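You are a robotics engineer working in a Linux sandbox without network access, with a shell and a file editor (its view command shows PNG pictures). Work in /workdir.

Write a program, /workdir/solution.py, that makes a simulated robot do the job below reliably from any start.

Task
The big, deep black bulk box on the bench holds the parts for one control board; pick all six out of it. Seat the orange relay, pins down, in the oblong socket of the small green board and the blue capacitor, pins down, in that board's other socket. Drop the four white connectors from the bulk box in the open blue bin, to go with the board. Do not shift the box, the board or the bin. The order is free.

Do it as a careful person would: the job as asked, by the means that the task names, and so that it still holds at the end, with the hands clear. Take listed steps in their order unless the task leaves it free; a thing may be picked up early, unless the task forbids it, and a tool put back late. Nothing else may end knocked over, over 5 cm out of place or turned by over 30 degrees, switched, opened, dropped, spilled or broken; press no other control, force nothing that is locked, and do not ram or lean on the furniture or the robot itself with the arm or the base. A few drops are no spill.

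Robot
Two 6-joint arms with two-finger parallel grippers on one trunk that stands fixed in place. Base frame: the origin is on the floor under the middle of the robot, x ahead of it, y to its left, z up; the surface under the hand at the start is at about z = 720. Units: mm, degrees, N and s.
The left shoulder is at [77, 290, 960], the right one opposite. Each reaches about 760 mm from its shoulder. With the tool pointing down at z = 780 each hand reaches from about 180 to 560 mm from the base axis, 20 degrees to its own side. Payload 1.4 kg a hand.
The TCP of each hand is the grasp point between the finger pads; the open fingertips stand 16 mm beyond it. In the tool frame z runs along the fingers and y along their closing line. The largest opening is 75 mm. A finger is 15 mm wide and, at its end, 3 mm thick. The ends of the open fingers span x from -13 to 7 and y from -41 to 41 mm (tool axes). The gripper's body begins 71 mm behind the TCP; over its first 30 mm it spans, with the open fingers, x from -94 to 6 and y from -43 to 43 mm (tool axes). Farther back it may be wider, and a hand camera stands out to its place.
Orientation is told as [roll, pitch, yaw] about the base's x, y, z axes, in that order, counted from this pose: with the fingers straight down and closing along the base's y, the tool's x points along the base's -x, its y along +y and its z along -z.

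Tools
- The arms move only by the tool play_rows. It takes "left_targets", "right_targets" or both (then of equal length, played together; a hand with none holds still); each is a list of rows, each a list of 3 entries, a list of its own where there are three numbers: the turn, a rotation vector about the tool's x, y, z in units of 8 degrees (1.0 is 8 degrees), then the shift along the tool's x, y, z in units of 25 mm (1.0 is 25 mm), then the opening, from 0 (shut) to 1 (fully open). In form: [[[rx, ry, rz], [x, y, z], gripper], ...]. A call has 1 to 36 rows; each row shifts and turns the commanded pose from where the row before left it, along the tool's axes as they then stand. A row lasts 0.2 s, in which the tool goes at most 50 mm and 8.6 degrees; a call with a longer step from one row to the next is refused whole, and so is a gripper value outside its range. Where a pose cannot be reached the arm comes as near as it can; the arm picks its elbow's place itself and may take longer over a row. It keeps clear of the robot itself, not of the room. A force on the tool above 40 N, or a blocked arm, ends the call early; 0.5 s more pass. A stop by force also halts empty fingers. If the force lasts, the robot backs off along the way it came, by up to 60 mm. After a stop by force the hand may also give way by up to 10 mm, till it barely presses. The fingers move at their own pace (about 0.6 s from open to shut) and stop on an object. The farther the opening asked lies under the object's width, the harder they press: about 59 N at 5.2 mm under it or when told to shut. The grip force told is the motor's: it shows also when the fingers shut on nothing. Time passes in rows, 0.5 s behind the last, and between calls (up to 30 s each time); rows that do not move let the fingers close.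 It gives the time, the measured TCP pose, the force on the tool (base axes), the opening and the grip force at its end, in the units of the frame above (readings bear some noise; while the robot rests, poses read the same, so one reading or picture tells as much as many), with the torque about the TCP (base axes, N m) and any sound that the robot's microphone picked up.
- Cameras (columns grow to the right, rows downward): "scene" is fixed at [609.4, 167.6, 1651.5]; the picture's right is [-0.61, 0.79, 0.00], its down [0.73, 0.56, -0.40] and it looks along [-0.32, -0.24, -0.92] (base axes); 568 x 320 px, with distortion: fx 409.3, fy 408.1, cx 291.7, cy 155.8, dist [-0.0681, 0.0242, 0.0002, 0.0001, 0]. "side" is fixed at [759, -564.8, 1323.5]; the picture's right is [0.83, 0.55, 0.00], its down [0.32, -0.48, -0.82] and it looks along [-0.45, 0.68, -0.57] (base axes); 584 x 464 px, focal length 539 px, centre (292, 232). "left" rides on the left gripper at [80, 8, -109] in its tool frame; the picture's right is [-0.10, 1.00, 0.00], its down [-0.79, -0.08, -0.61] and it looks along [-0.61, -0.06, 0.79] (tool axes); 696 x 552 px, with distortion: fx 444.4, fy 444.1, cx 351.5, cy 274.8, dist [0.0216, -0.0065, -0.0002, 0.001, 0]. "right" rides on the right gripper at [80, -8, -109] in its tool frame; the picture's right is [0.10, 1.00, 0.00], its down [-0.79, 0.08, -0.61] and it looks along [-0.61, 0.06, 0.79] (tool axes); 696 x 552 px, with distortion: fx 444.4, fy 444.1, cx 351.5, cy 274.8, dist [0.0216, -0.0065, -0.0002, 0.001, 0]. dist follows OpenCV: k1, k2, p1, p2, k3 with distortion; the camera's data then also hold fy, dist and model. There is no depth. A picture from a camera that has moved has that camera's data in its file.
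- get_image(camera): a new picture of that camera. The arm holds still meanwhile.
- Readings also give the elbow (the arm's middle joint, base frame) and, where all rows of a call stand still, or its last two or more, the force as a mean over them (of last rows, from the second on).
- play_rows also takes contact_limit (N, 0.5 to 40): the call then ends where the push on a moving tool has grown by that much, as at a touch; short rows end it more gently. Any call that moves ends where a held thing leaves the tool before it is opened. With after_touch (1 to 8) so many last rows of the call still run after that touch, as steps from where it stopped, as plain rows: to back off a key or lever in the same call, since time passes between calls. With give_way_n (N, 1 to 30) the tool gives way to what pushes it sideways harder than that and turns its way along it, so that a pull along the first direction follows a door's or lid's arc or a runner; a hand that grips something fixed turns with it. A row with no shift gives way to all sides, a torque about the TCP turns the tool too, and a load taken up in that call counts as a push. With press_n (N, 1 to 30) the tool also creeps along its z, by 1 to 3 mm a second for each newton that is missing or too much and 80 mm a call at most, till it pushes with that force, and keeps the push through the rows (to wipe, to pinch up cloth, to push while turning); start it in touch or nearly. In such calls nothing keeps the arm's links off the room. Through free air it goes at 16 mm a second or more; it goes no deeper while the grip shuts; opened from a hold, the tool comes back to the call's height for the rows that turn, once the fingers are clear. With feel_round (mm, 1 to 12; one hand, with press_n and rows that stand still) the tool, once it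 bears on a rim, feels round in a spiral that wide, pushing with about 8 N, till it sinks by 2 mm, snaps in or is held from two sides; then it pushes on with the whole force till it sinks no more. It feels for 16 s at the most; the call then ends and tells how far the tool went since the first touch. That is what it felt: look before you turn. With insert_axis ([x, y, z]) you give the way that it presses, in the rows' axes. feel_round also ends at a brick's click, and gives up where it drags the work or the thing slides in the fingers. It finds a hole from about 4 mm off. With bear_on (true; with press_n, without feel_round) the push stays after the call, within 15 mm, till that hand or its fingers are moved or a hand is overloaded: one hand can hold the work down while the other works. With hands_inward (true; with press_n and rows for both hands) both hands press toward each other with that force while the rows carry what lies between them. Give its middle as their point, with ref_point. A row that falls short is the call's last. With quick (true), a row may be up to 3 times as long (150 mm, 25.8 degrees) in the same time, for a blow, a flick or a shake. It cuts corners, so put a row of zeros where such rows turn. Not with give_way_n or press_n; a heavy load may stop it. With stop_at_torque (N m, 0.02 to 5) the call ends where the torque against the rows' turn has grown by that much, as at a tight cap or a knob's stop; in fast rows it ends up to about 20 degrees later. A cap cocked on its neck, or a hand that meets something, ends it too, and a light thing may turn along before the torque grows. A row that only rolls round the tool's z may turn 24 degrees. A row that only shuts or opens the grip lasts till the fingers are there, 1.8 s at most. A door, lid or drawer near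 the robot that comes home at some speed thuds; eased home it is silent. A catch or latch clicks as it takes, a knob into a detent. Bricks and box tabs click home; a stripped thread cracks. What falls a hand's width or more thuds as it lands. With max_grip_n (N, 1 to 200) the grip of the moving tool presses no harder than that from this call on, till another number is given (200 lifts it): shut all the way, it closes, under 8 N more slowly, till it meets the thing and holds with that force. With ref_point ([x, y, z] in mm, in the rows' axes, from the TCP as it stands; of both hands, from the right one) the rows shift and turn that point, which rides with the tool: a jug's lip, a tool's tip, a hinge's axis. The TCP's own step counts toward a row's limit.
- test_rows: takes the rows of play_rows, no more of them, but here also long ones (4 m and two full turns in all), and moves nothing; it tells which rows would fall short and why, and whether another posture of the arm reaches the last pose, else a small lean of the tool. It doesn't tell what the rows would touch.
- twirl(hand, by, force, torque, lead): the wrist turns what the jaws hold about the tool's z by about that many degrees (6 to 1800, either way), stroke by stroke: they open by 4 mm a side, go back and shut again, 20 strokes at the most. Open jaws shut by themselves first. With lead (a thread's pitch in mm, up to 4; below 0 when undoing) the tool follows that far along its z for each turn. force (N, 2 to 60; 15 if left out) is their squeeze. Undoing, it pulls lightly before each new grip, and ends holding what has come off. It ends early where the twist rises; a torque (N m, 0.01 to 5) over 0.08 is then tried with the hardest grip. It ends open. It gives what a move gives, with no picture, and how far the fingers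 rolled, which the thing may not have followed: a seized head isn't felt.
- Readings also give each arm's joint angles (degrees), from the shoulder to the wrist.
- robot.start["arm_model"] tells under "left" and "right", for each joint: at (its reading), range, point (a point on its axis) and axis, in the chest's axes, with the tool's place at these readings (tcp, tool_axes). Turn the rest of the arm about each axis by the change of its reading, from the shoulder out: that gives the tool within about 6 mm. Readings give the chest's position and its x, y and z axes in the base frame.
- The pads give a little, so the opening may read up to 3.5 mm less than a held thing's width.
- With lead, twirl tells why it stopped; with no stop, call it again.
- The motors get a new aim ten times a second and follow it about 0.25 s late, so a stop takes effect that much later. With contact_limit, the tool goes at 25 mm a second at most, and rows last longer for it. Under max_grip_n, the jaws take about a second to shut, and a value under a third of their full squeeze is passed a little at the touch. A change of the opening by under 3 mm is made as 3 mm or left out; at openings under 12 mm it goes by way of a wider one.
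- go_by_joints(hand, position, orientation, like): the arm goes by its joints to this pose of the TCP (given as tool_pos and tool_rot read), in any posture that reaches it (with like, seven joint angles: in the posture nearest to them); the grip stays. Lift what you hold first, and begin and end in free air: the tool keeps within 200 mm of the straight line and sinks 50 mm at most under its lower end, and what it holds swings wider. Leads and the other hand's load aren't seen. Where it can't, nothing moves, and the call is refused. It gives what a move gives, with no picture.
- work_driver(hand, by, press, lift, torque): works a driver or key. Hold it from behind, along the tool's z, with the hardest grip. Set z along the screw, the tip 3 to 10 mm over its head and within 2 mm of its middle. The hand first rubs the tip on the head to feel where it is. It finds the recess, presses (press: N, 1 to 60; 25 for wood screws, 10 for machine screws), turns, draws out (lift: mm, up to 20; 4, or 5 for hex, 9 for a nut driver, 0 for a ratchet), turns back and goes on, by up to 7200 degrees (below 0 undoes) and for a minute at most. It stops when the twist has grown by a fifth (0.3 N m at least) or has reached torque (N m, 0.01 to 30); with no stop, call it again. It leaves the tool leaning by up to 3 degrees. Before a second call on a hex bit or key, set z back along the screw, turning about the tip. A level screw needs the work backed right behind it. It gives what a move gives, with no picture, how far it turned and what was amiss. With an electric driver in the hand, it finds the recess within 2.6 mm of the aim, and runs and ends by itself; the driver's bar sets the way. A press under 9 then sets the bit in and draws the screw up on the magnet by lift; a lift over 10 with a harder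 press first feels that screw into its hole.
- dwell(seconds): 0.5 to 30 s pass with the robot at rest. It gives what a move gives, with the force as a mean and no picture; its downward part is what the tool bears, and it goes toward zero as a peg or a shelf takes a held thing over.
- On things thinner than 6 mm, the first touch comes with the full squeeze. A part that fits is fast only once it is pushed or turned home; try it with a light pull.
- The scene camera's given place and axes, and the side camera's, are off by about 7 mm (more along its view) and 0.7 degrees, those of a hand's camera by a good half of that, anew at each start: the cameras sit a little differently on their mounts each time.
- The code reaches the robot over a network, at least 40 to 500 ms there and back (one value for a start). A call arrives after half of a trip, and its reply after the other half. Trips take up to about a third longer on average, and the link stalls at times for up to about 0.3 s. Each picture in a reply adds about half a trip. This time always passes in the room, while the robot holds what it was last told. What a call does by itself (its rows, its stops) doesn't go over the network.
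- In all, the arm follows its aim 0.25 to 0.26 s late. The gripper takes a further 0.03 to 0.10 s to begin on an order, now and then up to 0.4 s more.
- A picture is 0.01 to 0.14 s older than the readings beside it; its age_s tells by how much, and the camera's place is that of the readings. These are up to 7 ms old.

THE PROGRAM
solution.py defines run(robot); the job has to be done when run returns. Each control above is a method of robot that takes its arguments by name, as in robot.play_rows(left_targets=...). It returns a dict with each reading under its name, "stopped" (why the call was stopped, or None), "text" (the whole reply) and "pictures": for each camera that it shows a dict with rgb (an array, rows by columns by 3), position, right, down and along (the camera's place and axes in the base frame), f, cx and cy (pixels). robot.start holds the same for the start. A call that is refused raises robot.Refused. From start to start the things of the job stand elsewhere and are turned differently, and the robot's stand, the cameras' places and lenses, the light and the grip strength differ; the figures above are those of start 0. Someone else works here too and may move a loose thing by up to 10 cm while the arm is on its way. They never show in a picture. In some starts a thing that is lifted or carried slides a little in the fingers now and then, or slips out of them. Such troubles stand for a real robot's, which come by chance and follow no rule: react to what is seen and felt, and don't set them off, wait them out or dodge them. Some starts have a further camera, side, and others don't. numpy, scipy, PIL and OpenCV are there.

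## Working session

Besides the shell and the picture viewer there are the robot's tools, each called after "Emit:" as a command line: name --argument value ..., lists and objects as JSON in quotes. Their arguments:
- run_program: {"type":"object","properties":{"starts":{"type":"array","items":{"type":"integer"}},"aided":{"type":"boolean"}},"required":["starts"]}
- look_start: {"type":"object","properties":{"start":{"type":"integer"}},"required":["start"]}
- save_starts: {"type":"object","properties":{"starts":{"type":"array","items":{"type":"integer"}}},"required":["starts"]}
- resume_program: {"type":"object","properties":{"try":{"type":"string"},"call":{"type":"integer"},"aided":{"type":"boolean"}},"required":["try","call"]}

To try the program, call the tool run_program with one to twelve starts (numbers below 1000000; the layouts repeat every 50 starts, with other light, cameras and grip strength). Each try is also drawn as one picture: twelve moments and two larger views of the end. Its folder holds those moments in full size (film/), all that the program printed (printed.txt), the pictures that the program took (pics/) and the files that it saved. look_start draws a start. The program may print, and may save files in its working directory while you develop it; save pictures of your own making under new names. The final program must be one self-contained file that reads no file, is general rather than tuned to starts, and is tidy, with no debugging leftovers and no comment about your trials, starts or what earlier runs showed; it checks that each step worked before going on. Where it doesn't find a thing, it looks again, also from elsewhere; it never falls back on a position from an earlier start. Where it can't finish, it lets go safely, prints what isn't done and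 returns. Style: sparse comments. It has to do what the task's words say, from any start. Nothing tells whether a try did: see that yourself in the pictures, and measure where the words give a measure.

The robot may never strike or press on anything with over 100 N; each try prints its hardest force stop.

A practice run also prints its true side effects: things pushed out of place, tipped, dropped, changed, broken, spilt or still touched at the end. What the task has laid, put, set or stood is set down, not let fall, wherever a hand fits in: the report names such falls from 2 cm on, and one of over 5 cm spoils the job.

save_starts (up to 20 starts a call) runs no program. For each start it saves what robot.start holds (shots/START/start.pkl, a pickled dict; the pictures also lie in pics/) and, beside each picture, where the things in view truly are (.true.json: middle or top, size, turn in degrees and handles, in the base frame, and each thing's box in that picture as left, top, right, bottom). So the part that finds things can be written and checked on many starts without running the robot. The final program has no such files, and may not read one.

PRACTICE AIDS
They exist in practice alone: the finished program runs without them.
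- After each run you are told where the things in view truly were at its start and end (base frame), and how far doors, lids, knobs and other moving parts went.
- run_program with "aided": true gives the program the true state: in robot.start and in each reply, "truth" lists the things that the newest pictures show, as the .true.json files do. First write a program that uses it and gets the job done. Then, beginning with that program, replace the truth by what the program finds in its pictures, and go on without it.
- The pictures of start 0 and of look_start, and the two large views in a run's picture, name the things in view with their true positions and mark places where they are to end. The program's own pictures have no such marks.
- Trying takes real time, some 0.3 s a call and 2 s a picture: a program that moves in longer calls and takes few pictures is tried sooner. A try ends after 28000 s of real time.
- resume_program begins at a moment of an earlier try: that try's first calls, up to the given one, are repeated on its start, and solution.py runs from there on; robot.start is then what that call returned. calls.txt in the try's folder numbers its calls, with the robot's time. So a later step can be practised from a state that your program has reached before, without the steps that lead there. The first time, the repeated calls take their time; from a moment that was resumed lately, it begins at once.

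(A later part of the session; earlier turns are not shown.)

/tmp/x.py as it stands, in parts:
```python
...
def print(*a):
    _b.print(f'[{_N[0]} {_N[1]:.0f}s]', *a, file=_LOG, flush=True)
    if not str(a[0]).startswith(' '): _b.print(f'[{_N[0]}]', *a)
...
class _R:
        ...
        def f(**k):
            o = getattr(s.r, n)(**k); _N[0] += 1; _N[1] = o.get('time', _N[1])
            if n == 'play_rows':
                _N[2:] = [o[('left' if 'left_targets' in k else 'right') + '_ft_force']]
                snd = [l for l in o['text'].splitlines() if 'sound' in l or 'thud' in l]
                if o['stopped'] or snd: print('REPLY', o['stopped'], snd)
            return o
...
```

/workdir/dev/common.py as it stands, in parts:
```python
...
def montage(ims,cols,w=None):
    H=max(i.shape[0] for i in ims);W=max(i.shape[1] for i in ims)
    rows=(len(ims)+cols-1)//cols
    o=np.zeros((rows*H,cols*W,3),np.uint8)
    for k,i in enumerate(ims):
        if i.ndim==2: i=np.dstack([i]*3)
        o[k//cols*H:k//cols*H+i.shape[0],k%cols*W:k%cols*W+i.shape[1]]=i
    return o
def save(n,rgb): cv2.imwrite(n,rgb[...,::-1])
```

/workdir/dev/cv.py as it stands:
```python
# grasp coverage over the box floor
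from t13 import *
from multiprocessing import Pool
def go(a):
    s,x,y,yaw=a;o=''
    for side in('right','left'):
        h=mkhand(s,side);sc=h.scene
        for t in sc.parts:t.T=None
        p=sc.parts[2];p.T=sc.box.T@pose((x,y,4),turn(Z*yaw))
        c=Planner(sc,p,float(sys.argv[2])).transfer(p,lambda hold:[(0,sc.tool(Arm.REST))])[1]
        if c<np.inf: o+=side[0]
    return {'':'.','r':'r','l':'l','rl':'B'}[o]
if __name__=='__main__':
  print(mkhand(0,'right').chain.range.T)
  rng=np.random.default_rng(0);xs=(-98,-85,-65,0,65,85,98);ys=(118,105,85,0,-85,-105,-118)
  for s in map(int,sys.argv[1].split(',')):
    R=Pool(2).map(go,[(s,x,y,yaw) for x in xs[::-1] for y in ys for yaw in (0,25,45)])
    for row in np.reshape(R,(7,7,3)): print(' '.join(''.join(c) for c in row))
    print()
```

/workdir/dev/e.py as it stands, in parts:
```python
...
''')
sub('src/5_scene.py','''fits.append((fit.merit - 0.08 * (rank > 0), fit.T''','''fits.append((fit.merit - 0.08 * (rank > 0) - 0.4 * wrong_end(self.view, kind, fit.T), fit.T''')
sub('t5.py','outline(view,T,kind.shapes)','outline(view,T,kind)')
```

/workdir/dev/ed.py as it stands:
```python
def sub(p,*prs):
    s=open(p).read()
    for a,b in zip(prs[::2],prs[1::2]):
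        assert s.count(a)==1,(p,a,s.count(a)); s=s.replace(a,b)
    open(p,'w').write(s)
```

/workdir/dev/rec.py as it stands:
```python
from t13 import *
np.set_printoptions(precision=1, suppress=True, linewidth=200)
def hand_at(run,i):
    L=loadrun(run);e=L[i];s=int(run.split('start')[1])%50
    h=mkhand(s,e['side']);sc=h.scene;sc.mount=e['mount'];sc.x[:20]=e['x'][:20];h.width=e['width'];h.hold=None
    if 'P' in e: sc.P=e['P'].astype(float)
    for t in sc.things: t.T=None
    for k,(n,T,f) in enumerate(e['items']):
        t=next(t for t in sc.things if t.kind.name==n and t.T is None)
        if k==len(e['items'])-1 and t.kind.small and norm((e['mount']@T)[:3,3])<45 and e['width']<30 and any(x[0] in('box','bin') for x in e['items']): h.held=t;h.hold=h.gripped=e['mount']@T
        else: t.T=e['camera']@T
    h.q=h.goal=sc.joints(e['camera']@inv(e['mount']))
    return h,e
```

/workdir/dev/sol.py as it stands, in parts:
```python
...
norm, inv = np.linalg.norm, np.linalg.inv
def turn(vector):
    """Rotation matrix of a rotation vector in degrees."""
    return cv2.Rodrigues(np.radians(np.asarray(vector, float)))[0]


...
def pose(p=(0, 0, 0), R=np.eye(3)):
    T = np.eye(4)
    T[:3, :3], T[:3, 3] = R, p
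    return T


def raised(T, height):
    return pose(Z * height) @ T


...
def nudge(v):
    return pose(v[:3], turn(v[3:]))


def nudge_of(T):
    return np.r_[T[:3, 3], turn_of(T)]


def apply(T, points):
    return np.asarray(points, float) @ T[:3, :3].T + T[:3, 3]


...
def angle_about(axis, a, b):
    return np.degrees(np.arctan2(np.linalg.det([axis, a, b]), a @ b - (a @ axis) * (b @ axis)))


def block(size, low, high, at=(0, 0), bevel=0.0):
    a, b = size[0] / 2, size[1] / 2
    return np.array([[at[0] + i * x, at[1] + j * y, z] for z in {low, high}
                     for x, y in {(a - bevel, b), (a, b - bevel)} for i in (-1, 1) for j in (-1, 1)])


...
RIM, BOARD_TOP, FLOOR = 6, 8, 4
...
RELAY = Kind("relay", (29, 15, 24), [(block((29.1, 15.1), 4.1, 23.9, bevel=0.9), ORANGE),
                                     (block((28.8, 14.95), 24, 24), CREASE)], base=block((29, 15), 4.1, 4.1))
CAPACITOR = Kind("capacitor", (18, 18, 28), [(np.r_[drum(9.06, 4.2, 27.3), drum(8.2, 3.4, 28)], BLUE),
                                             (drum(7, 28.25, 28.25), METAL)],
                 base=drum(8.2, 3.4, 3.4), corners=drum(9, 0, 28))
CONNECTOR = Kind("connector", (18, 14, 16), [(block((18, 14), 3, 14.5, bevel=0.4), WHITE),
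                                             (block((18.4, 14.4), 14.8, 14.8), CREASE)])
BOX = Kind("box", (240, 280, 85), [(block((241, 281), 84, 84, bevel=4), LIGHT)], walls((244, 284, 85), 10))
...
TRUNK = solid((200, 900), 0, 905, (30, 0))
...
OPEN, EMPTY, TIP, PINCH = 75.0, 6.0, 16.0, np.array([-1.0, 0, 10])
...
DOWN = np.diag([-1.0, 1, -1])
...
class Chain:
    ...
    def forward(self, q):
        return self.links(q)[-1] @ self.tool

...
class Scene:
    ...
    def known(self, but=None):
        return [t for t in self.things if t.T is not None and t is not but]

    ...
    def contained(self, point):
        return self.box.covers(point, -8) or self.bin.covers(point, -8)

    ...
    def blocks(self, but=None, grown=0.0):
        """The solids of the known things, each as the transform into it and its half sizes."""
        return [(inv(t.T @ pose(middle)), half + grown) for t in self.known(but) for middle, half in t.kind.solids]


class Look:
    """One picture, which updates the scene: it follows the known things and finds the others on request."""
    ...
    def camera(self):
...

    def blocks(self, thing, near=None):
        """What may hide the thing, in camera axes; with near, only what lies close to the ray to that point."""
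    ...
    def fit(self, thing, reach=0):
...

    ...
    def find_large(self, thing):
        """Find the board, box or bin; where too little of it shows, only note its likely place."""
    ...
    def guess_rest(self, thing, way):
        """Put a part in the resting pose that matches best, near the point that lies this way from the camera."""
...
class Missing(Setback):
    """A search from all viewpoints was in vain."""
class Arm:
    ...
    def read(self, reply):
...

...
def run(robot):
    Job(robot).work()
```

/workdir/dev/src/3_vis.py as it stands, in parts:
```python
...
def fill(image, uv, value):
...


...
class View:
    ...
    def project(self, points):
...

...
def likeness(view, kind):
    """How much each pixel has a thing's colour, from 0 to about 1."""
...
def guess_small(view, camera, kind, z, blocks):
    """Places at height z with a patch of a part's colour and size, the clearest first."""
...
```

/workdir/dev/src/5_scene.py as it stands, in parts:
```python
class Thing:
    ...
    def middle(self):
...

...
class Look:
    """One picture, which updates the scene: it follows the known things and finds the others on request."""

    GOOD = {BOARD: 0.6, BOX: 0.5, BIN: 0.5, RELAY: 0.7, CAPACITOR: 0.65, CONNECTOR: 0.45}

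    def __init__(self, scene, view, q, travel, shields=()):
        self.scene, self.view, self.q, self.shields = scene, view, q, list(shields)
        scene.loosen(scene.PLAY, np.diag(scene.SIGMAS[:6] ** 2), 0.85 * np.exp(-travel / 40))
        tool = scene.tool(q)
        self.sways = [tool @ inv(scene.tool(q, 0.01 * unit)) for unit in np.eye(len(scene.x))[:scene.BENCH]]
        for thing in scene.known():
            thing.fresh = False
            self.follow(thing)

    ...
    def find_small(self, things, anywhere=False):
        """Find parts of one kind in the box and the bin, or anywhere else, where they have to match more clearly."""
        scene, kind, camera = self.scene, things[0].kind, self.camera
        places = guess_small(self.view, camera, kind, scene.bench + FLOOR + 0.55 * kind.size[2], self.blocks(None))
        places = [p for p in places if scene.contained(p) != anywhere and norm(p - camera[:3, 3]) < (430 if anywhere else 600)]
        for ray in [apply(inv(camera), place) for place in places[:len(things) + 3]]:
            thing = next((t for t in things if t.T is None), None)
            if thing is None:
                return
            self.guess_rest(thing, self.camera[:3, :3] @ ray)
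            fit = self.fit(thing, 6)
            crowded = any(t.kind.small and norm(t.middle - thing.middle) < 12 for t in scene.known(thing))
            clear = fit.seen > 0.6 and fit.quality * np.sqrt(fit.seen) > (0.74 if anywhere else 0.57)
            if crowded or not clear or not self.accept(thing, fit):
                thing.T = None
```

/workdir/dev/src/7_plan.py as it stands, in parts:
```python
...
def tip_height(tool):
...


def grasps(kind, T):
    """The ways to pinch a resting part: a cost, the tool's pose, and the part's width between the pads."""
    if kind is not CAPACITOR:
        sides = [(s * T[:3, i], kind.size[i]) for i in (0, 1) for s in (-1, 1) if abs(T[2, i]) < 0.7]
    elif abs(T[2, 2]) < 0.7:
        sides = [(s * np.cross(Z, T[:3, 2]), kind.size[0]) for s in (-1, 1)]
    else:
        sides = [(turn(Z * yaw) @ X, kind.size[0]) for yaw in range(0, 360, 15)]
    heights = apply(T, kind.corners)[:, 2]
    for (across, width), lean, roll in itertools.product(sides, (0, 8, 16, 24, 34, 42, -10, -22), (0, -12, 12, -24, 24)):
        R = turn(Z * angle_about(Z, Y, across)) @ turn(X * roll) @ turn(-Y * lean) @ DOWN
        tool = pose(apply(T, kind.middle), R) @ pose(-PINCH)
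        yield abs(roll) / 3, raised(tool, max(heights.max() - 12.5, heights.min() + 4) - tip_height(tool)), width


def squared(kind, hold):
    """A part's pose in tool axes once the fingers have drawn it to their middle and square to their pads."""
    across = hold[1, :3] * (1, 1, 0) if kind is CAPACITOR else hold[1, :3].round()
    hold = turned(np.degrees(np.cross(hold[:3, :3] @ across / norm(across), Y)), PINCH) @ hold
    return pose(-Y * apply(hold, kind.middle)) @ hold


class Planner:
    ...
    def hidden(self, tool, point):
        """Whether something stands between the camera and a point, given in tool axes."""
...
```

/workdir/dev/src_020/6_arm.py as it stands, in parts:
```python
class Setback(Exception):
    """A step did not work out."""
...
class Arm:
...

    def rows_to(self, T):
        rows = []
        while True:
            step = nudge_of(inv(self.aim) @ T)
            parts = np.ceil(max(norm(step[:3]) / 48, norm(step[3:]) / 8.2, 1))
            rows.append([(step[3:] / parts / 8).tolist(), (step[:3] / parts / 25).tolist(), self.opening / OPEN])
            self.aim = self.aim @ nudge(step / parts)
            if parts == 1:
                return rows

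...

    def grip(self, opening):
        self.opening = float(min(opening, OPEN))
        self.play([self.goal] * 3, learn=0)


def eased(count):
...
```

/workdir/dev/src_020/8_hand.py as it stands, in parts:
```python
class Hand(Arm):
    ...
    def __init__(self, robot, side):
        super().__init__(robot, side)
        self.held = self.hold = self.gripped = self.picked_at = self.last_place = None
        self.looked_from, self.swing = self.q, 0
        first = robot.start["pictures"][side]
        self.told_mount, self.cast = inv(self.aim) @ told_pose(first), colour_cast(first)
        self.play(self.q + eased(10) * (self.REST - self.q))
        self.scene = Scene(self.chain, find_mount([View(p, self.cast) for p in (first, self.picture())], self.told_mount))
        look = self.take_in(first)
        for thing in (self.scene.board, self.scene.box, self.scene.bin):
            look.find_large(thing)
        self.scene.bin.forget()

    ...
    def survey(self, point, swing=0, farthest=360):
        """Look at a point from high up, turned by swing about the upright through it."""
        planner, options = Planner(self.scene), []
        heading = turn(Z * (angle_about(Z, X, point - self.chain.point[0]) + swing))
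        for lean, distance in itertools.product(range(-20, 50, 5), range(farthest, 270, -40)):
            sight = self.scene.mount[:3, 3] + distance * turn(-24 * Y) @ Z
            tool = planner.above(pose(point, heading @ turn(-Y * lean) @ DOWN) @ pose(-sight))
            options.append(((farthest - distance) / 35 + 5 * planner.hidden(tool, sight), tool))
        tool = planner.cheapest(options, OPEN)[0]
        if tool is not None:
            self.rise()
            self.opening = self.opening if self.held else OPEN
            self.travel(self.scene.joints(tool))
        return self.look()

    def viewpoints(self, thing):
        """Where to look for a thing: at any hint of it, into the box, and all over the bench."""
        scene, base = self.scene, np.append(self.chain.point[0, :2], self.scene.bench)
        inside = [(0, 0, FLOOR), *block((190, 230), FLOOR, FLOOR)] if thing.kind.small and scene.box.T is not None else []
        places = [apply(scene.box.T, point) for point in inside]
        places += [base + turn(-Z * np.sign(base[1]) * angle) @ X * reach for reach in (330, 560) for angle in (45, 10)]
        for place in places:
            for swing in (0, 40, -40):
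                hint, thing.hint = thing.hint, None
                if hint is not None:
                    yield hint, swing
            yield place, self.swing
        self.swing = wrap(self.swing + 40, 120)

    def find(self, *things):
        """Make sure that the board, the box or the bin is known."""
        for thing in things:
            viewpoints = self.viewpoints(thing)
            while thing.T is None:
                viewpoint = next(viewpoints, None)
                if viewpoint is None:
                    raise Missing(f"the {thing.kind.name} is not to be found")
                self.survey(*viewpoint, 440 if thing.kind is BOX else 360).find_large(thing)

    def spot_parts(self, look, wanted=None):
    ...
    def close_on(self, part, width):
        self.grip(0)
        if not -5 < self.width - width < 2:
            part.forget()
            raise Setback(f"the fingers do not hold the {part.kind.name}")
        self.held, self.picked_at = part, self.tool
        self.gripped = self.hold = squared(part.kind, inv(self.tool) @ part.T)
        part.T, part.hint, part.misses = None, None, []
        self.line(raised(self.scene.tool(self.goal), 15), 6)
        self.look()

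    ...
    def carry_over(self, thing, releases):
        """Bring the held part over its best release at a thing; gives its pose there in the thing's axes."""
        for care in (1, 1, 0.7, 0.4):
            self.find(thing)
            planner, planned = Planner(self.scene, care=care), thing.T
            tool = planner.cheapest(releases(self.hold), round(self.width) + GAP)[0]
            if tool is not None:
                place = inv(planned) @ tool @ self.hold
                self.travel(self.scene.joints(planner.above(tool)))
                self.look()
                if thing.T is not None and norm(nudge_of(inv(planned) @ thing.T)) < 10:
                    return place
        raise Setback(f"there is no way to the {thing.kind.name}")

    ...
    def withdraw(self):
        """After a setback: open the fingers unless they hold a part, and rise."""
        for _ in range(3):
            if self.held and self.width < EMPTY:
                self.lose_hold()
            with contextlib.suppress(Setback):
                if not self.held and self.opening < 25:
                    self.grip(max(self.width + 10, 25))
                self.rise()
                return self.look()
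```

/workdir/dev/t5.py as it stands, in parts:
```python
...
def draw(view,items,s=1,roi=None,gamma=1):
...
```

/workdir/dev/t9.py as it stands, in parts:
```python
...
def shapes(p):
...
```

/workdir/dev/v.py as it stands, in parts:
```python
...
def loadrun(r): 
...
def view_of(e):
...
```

View /tmp/a.png

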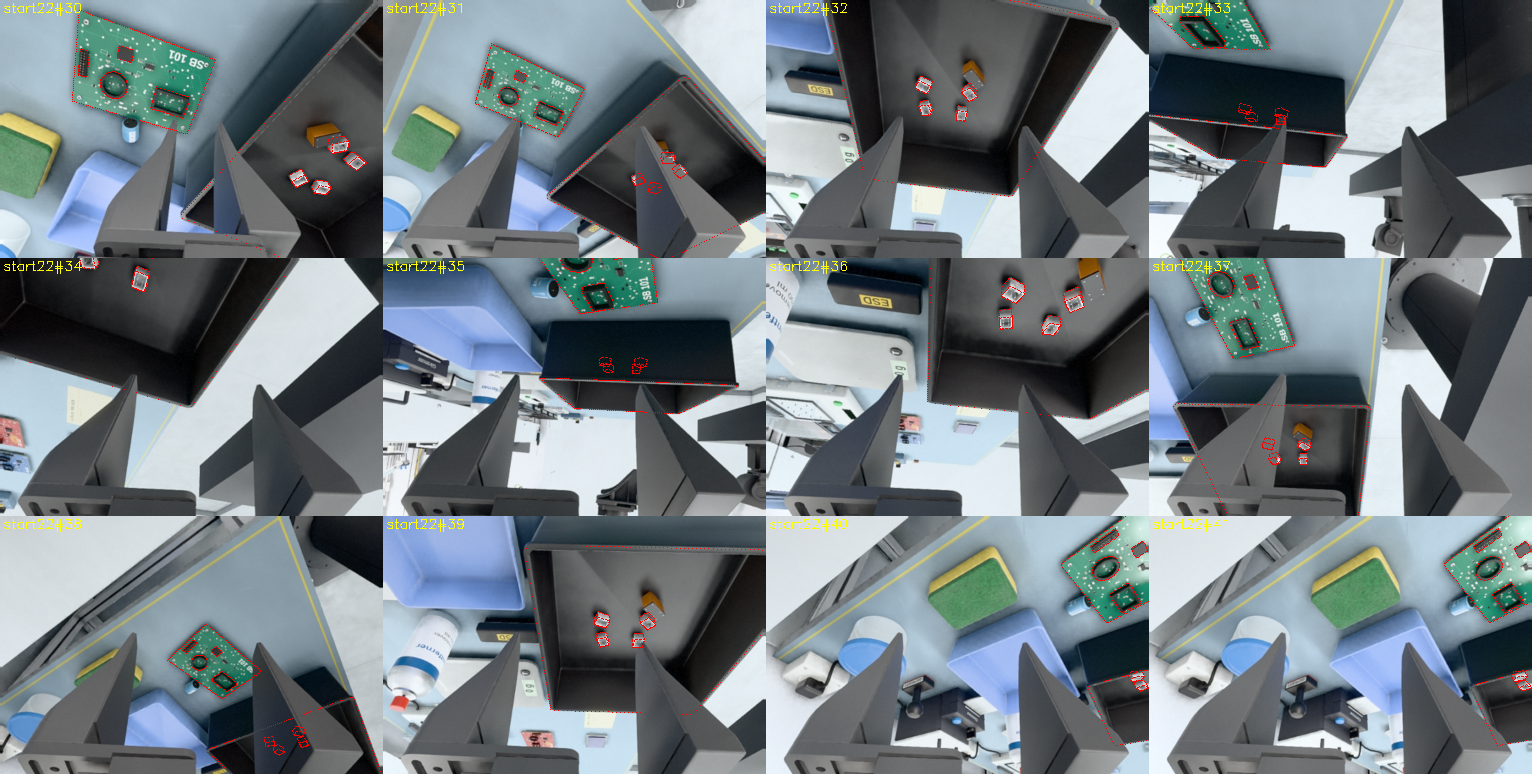

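```bash
cd /workdir/dev; cat > an.py <<'E'
# candidates for parts outside the containers
from rec import *
from multiprocessing import Pool
def go(run):
    cv2.setNumThreads(1);out=[];L=loadrun(run);seen=[]
    import rec;rec.loadrun=lambda r:L
    for i,e in enumerate(L):
        if e['camera'][2,3]<950 or e.get('held') or i<3 or any(norm(p-e['camera'][:3,3])<40 and abs(i-j)<150 for j,p in seen) or len(seen)>int(sys.argv[1]): continue
        seen.append((i,e['camera'][:3,3]));h,e=hand_at(run,i);v=view_of(e);sc=h.scene
        if sc.box.T is None: continue
        for t in sc.parts:
            if t.T is not None and not sc.contained(t.middle) and t.T[2,2]<.9: t.T=None
        lk=Look(sc,v,h.q,0)
        for t in (sc.parts[0],sc.parts[1],sc.parts[6]):
            k=t.kind;keep=t.T;bl=lk.blocks(None);t.T=None
            pl=[p for p in guess_small(v,lk.camera,k,sc.bench+4+.55*k.size[2],bl) if not sc.contained(p) and norm(p-lk.camera[:3,3])<430]
            for n,p in enumerate(pl[:4]):
                lk.guess_rest(t,p-lk.camera[:3,3]);f=lk.fit(t,6)
                if f.seen>.6 and f.quality*f.seen**.5>.52:
                    like=likeness(v,k).clip(0,1);m=fill(0*v.free,v.project(apply(f.T,k.shapes[0][0])),1)*v.free
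                    m2=fill(0*v.free,v.project(apply(f.T,k.middle+1.6*(k.shapes[0][0]-k.middle))),1)*v.free-m
                    ci,co=(like*m).sum()/m.sum(),(like*m2).sum()/m2.sum();P=apply(f.T,k.middle);rad=int(28*444/P[2])
                    im=cv2.resize(draw(v,[(k,f.T)],55/rad,(v.project(P),rad),1),(110,110))
                    cv2.putText(im,f"{run[-2:]}#{i} {k.name[:3]}{n}",(2,10),0,.38,(255,0,255),1);cv2.putText(im,f"{f.quality*f.seen**.5*100:.0f} {ci*100:.0f} {co*100:.0f} d{f.doubt:.1f}",(2,106),0,.38,(255,0,255),1);out.append((k.name,-f.quality*f.seen**.5,im))
                t.T=None
            t.T=keep
    return out
if __name__=='__main__':
    R=sorted(sum(Pool(2).map(go,sys.argv[2:],1),[]),key=lambda r:r[:2]);print(len(R));save('/tmp/a.png',montage([r[2] for r in R][:112],14))
E
time OMP_NUM_THREADS=1 python an.py 28 020_start2{0,2,3,4,5,6}
```

```text
29
real	1m10.916s
user	1m53.393s
sys	0m1.005s
```

View /tmp/a.png

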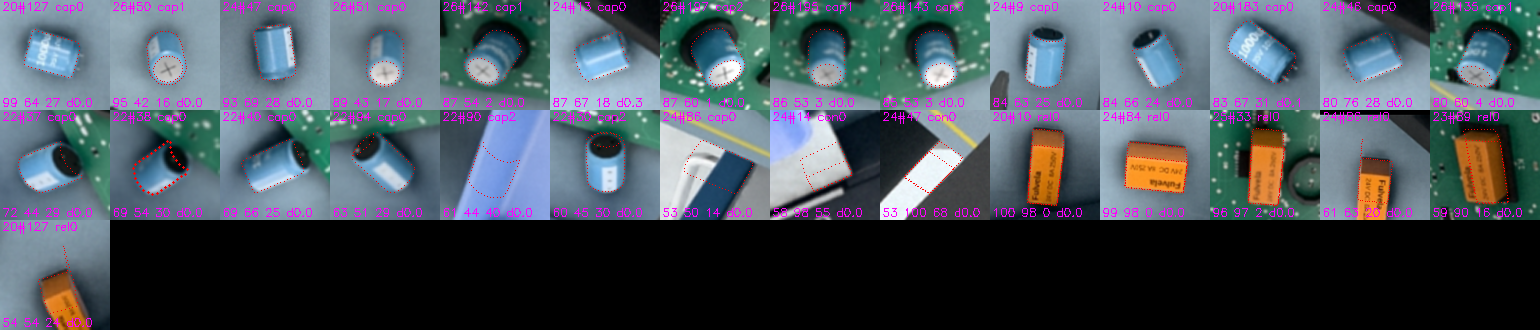

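```bash
cd /workdir/dev; python - <<'E'
from ed import *
sub('src/5_scene.py','(0.74 if anywhere else 0.57)','(0.66 if anywhere else 0.57)')
sub('src/8_hand.py','*block((190, 230), FLOOR, FLOOR)]','*block((130, 130), BOX.middle[2], BOX.middle[2])]',
'''        places += [base + turn(-Z * np.sign(base[1]) * angle) @ X * reach for reach in (330, 560) for angle in (45, 10)]
''','''        places += [base + turn(-Z * np.sign(base[1]) * angle) @ X * reach
                   for reach, angle in ((470, 25), (330, 45), (330, 10), (580, 40), (580, 10))]
''',
'''        if not -5 < self.width - width < 2:
''','''        least = CONNECTOR.size.min() if part.kind is CONNECTOR else width
        if not least - 5 < self.width < width + 2:
''')
sub('src/7_plan.py','''    if kind is not CAPACITOR:
        sides = [(s * T[:3, i], kind.size[i]) for i in (0, 1) for s in (-1, 1) if abs(T[2, i]) < 0.7]
    elif abs(T[2, 2]) < 0.7:
        sides = [(s * np.cross(Z, T[:3, 2]), kind.size[0]) for s in (-1, 1)]
    else:
        sides = [(turn(Z * yaw) @ X, kind.size[0]) for yaw in range(0, 360, 15)]
    heights = apply(T, kind.corners)[:, 2]
    for (across, width), lean, roll in itertools.product(sides, (0, 8, 16, 24, 34, 42, -10, -22), (0, -12, 12, -24, 24)):
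        R = turn(Z * angle_about(Z, Y, across)) @ turn(X * roll) @ turn(-Y * lean) @ DOWN
        tool = pose(apply(T, kind.middle), R) @ pose(-PINCH)
        yield abs(roll) / 3, raised(tool, max(heights.max() - 12.5, heights.min() + 4) - tip_height(tool)), width
''','''    if kind is CAPACITOR:
        sides = [np.cross(Z, T[:3, 2])] if abs(T[2, 2]) < 0.7 else [turn(Z * yaw) @ X for yaw in range(0, 180, 15)]
    else:
        sides = [axis for axis in T[:3, :3 if kind is CONNECTOR else 2].T if abs(axis[2]) < 0.7]
    corners = apply(T, kind.corners)
    depth = max(corners[:, 2].max() - 12.5, corners[:, 2].min() + 4)
    for side, flip, skew in itertools.product(sides, (0, 180), (0, -18, 18, -36, 36) if kind is CONNECTOR else (0,)):
        heading = turn(Z * (angle_about(Z, Y, side) + flip + skew))
        width = round(np.ptp(corners @ heading @ Y) if skew else np.ptp(corners @ side) / norm(side))
        for lean, roll in itertools.product((0, 8, 16, 24, 34, 42, -10, -22), (0, -12, 12, -24, 24)):
            tool = pose(apply(T, kind.middle), heading @ turn(X * roll) @ turn(-Y * lean) @ DOWN) @ pose(-PINCH)
            yield abs(roll) / 3 + abs(skew) / 2, raised(tool, depth - tip_height(tool)), width
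''')
E
bash build.sh dbg.py; time OMP_NUM_THREADS=1 python cv.py 20,26 0.5
```

```text
[[-148.0  -88.0    2.0  -88.0    2.0 -118.0]
 [ 173.0  118.0  175.0   88.0  178.0  118.0]]
... ... ... .rr ... ... ...
lll lll Bll BBB BrB rrr rrr
lll lll BBB BBB BBB BBB rBB
lll BBB BBB BBB BBB BBB rBB
lll BBB BBB BBB BBB BBB rBB
lll BBB BBB BBB BBB BBB rl.
... lll BBB BBB lll lll ...

... ... ... ... ... ... ...
lll lll lll Bll BBB B.r l..
lll lll lll BBB BBB BBB Bll
lll Bll BBB BBB BBB BBB BBB
lll lll BBB BBB BBB Bll Bll
lll lll lll BBB BBl lll .ll
... lll lll BBB Bll lll ...

real	1m42.482s
user	3m15.379s
sys	0m1.499s
```

```bash
cd /workdir/dev; python - <<'E'
from ed import *
s=open('src/7_plan.py').read()
a=s.index('    if kind is CAPACITOR:\n        sides');b=s.index('def squared')
s=s[:a]+'''    if kind is not CAPACITOR:
        sides = [(T[:3, i], kind.size[i]) for i in (0, 1) if abs(T[2, i]) < 0.7]
    elif abs(T[2, 2]) < 0.7:
        sides = [(np.cross(Z, T[:3, 2]), kind.size[0])]
    else:
        sides = [(turn(Z * yaw) @ X, kind.size[0]) for yaw in range(0, 180, 15)]
    askew = list(itertools.product((0, -18, 18, -36, 36), (0, 5))) if kind is CONNECTOR else [(0, 0)]
    corners = apply(T, kind.corners)
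    depth = max(corners[:, 2].max() - 12.5, corners[:, 2].min() + 4)
    for (across, size), flip, (skew, short) in itertools.product(sides, (0, 180), askew):
        heading = turn(Z * (angle_about(Z, Y, across) + flip + skew))
        width = round(np.ptp(corners @ heading @ Y)) if skew else size
        for lean, roll in itertools.product((0, 8, 16, 24, 34, 42, -10, -22), (0, -12, 12, -24, 24)):
            tool = pose(apply(T, kind.middle), heading @ turn(X * roll) @ turn(-Y * lean) @ DOWN) @ pose(X * short - PINCH)
            yield abs(roll) / 3 + abs(skew) / 2 + 4 * short, raised(tool, depth - tip_height(tool)), width


'''+s[b:]
open('src/7_plan.py','w').write(s)
E
bash build.sh dbg.py; sed -i 's/xs=(-98,-85,-65,0,65,85,98)/xs=(-98,92,98)/; s/(7,7,3)/(-1,7,3)/' cv.py; time OMP_NUM_THREADS=1 python cv.py 20,26 0.4
```

```text
[[-148.0  -88.0    2.0  -88.0    2.0 -118.0]
 [ 173.0  118.0  175.0   88.0  178.0  118.0]]
... ... ... .BB .r. ... ...
... ... ... BBB rrr r.. ...
... lll BBB BBB lBl lll ...

... ... ... .ll ... ... ...
... ... ... Bll ..r ... ...
... lll lll BBB Bll lll ...

real	1m19.754s
user	2m35.457s
sys	0m0.651s
```

```bash
cd /workdir/dev; python - <<'E'
from ed import *
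sub('src/7_plan.py','''    askew = list(itertools.product((0, -18, 18, -36, 36), (0, 5))) if kind is CONNECTOR else [(0, 0)]
''','''    skews = (0, -18, 18, -36, 36) if kind is CONNECTOR else (0,)
''','flip, (skew, short) in itertools.product(sides, (0, 180), askew)','flip, skew in itertools.product(sides, (0, 180), skews)','pose(X * short - PINCH)','pose(-PINCH)',' + 4 * short','')
sub('src/8_hand.py','''        """Make sure that the board, the box or the bin is known."""
        for thing in things:
            viewpoints = self.viewpoints(thing)
            while thing.T is None:
                viewpoint = next(viewpoints, None)
                if viewpoint is None:
                    raise Missing(f"the {thing.kind.name} is not to be found")
                self.survey(*viewpoint, 440 if thing.kind is BOX else 360).find_large(thing)
''','''        """Make sure that these large things are all known."""
        viewpoints = {thing: self.viewpoints(thing) for thing in things}
        while thing := next((t for t in things if t.T is None), None):
            viewpoint = next(viewpoints[thing], None)
            if viewpoint is None:
                raise Missing(f"the {thing.kind.name} is not to be found")
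            self.survey(*viewpoint, 440 if thing.kind is BOX else 360).find_large(thing)
''','''            self.find(thing)
            planner, planned''','''            self.find(self.scene.box, thing)
            planner, planned''',
'''            options.append(((farthest - distance) / 35 + 5 * planner.hidden(tool, sight), tool))
''','''            over_trunk = max(TRUNK[:, 0].sum() + 20 - (tool @ self.scene.mount)[0, 3], 0)
            options.append(((farthest - distance + over_trunk) / 35 + 5 * planner.hidden(tool, sight), tool))
''')
E
bash build.sh dbg.py; python --version; time OMP_NUM_THREADS=1 python rp.py 019_start{2,8,16,18,5,21}
```

```text
Python 3.13.15
019_start2 39s 0r+boa[425,-117,724]t0 2r+rel[366,60,736]t0 2r+cap[426,62,738]t0 2r+box 5-cap 7r+cap[385,129,738]t0 18r+cap[397,-109,742]t0 31r+rel[445,-144,740]t1 32r+bin 60l+box 62l+con[559,-60,728]t0 END [[630, -29], [596, -19], [591, -93], [591, -41]]
019_start8 52s 0r+boa[417,-177,725]t0 2r+rel[379,103,736]t0 2r+cap[439,102,738]t0 2r+box 18r+cap[406,-156,738]t0 30-cap 31r+cap[405,-158,738]t6 32r+rel[411,-217,733]t5 33r+bin END [[627, -62], [648, -12], [594, -7]]
019_start16 34s 0r+boa[458,-133,723]t0 1l+rel[423,60,736]t0 1l+cap[482,63,738]t0 1l+box 2r+rel[398,64,734]t0 2r+cap[456,66,736]t0 2r+box 16r+rel[476,-121,738]t0 28r+cap[456,-177,741]t1 29r+bin 48-rel 48-cap 60r+con[423,-95,741]t61 62l+con[677,-27,725]t90 END [[612, -16], [613, -111], [629, -85], [643, -57]]
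019_start18 120s 0r+boa[393,-171,724]t0 2r+rel[414,104,736]t0 2r+cap[473,107,738]t0 2r+box 43r+rel[427,-167,738]t2 61r+cap[371,-196,740]t1 63l+box 107l+con[586,-24,729]t90 165r+bin END [[667, 0], [379, 91], [640, -35]]
019_start5 35s 2r+rel[303,99,735]t0 2r+cap[363,98,737]t0 2r+box 3r+boa[377,-171,724]t0 17r+rel[344,-156,739]t1 34r+cap[403,-160,742]t1 35r+bin 67l+box END [[535, 40], [542, 7], [527, -36]]
019_start21 42s 0r+boa[456,-232,724]t0 1l+rel[407,51,736]t0 1l+cap[466,51,738]t0 1l+box 2r+rel[414,51,735]t0 2r+cap[472,48,738]t0 2r+box 16r+rel[498,-227,735]t0 29r+cap[443,-252,738]t2 31r+bin 59-rel 59-cap END [[608, -101], [676, -65], [647, -63], [667, -90]]
real	2m52.210s
user	5m16.283s
sys	0m3.241s
```

```bash
cd /workdir/dev; python - <<'E'
from ed import *
sub('src/5_scene.py','''            clear = fit.seen > 0.6 and fit.quality * np.sqrt(fit.seen) > (0.66 if anywhere else 0.57)
''','''            clear = fit.seen > 0.6 and fit.quality * np.sqrt(fit.seen) > (self.CLEAR[kind] if anywhere else 0.57)
''','''CONNECTOR: 0.45}
''','''CONNECTOR: 0.45}
    CLEAR = {RELAY: 0.66, CAPACITOR: 0.66, CONNECTOR: 0.74}
''')
s=open('src/6_arm.py').read()
a=s.index('    def rows_to');b=s.index('    def grip')
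s=s[:a]+'''    def rows_through(self, aims):
        """The rows that take the commanded pose through these poses."""
        for aim in aims:
            parts = 2
            while parts > 1:
                step = nudge_of(inv(self.aim) @ aim)
                parts = np.ceil(max(norm(step[:3]) / 48, norm(step[3:]) / 8.2, 1))
                self.aim = self.aim @ nudge(step / parts)
                yield [(step[3:] / parts / 8).tolist(), (step[:3] / parts / 25).tolist(), self.opening / OPEN]

    def play(self, path, learn=0.7):
        """Follow the path; learn is the share of the last stop's error that is taken as droop on the way."""
        aims, correction = [], learn * (self.goal - self.q) / len(path)
        for q in path:
            self.lead = np.clip(self.lead + 5 * (q - self.goal), -self.FRICTION, self.FRICTION)
            self.goal, self.droop = q, self.droop + correction
            aims.append(self.chain.forward(q + self.droop + self.lead))
        rows, before = self.rows_through(aims + aims[-1:]), self.aim
        while batch := list(itertools.islice(rows, 36)):
            try:
                reply = self.robot.play_rows(**{f"{self.side}_targets": batch})
            except self.robot.Refused as refusal:
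                self.halt(before, refusal)
            self.read(reply)
            if reply["stopped"]:
                self.halt(self.chain.forward(self.q), reply["stopped"])
            before = self.aim

    def halt(self, aim, reason):
        self.goal, self.aim, self.lead, self.droop = self.q, aim, np.zeros(6), np.zeros(6)
        raise Setback(reason)

'''+s[b:]
open('src/6_arm.py','w').write(s)
sub('src/8_hand.py','''        self.play(self.q + eased(10) * (self.REST - self.q))
''','''        with contextlib.suppress(Setback):
            self.play(self.q + eased(10) * (self.REST - self.q))
''')
E
bash build.sh dbg.py; python -c "import sol"
```

```text
(no output)
```

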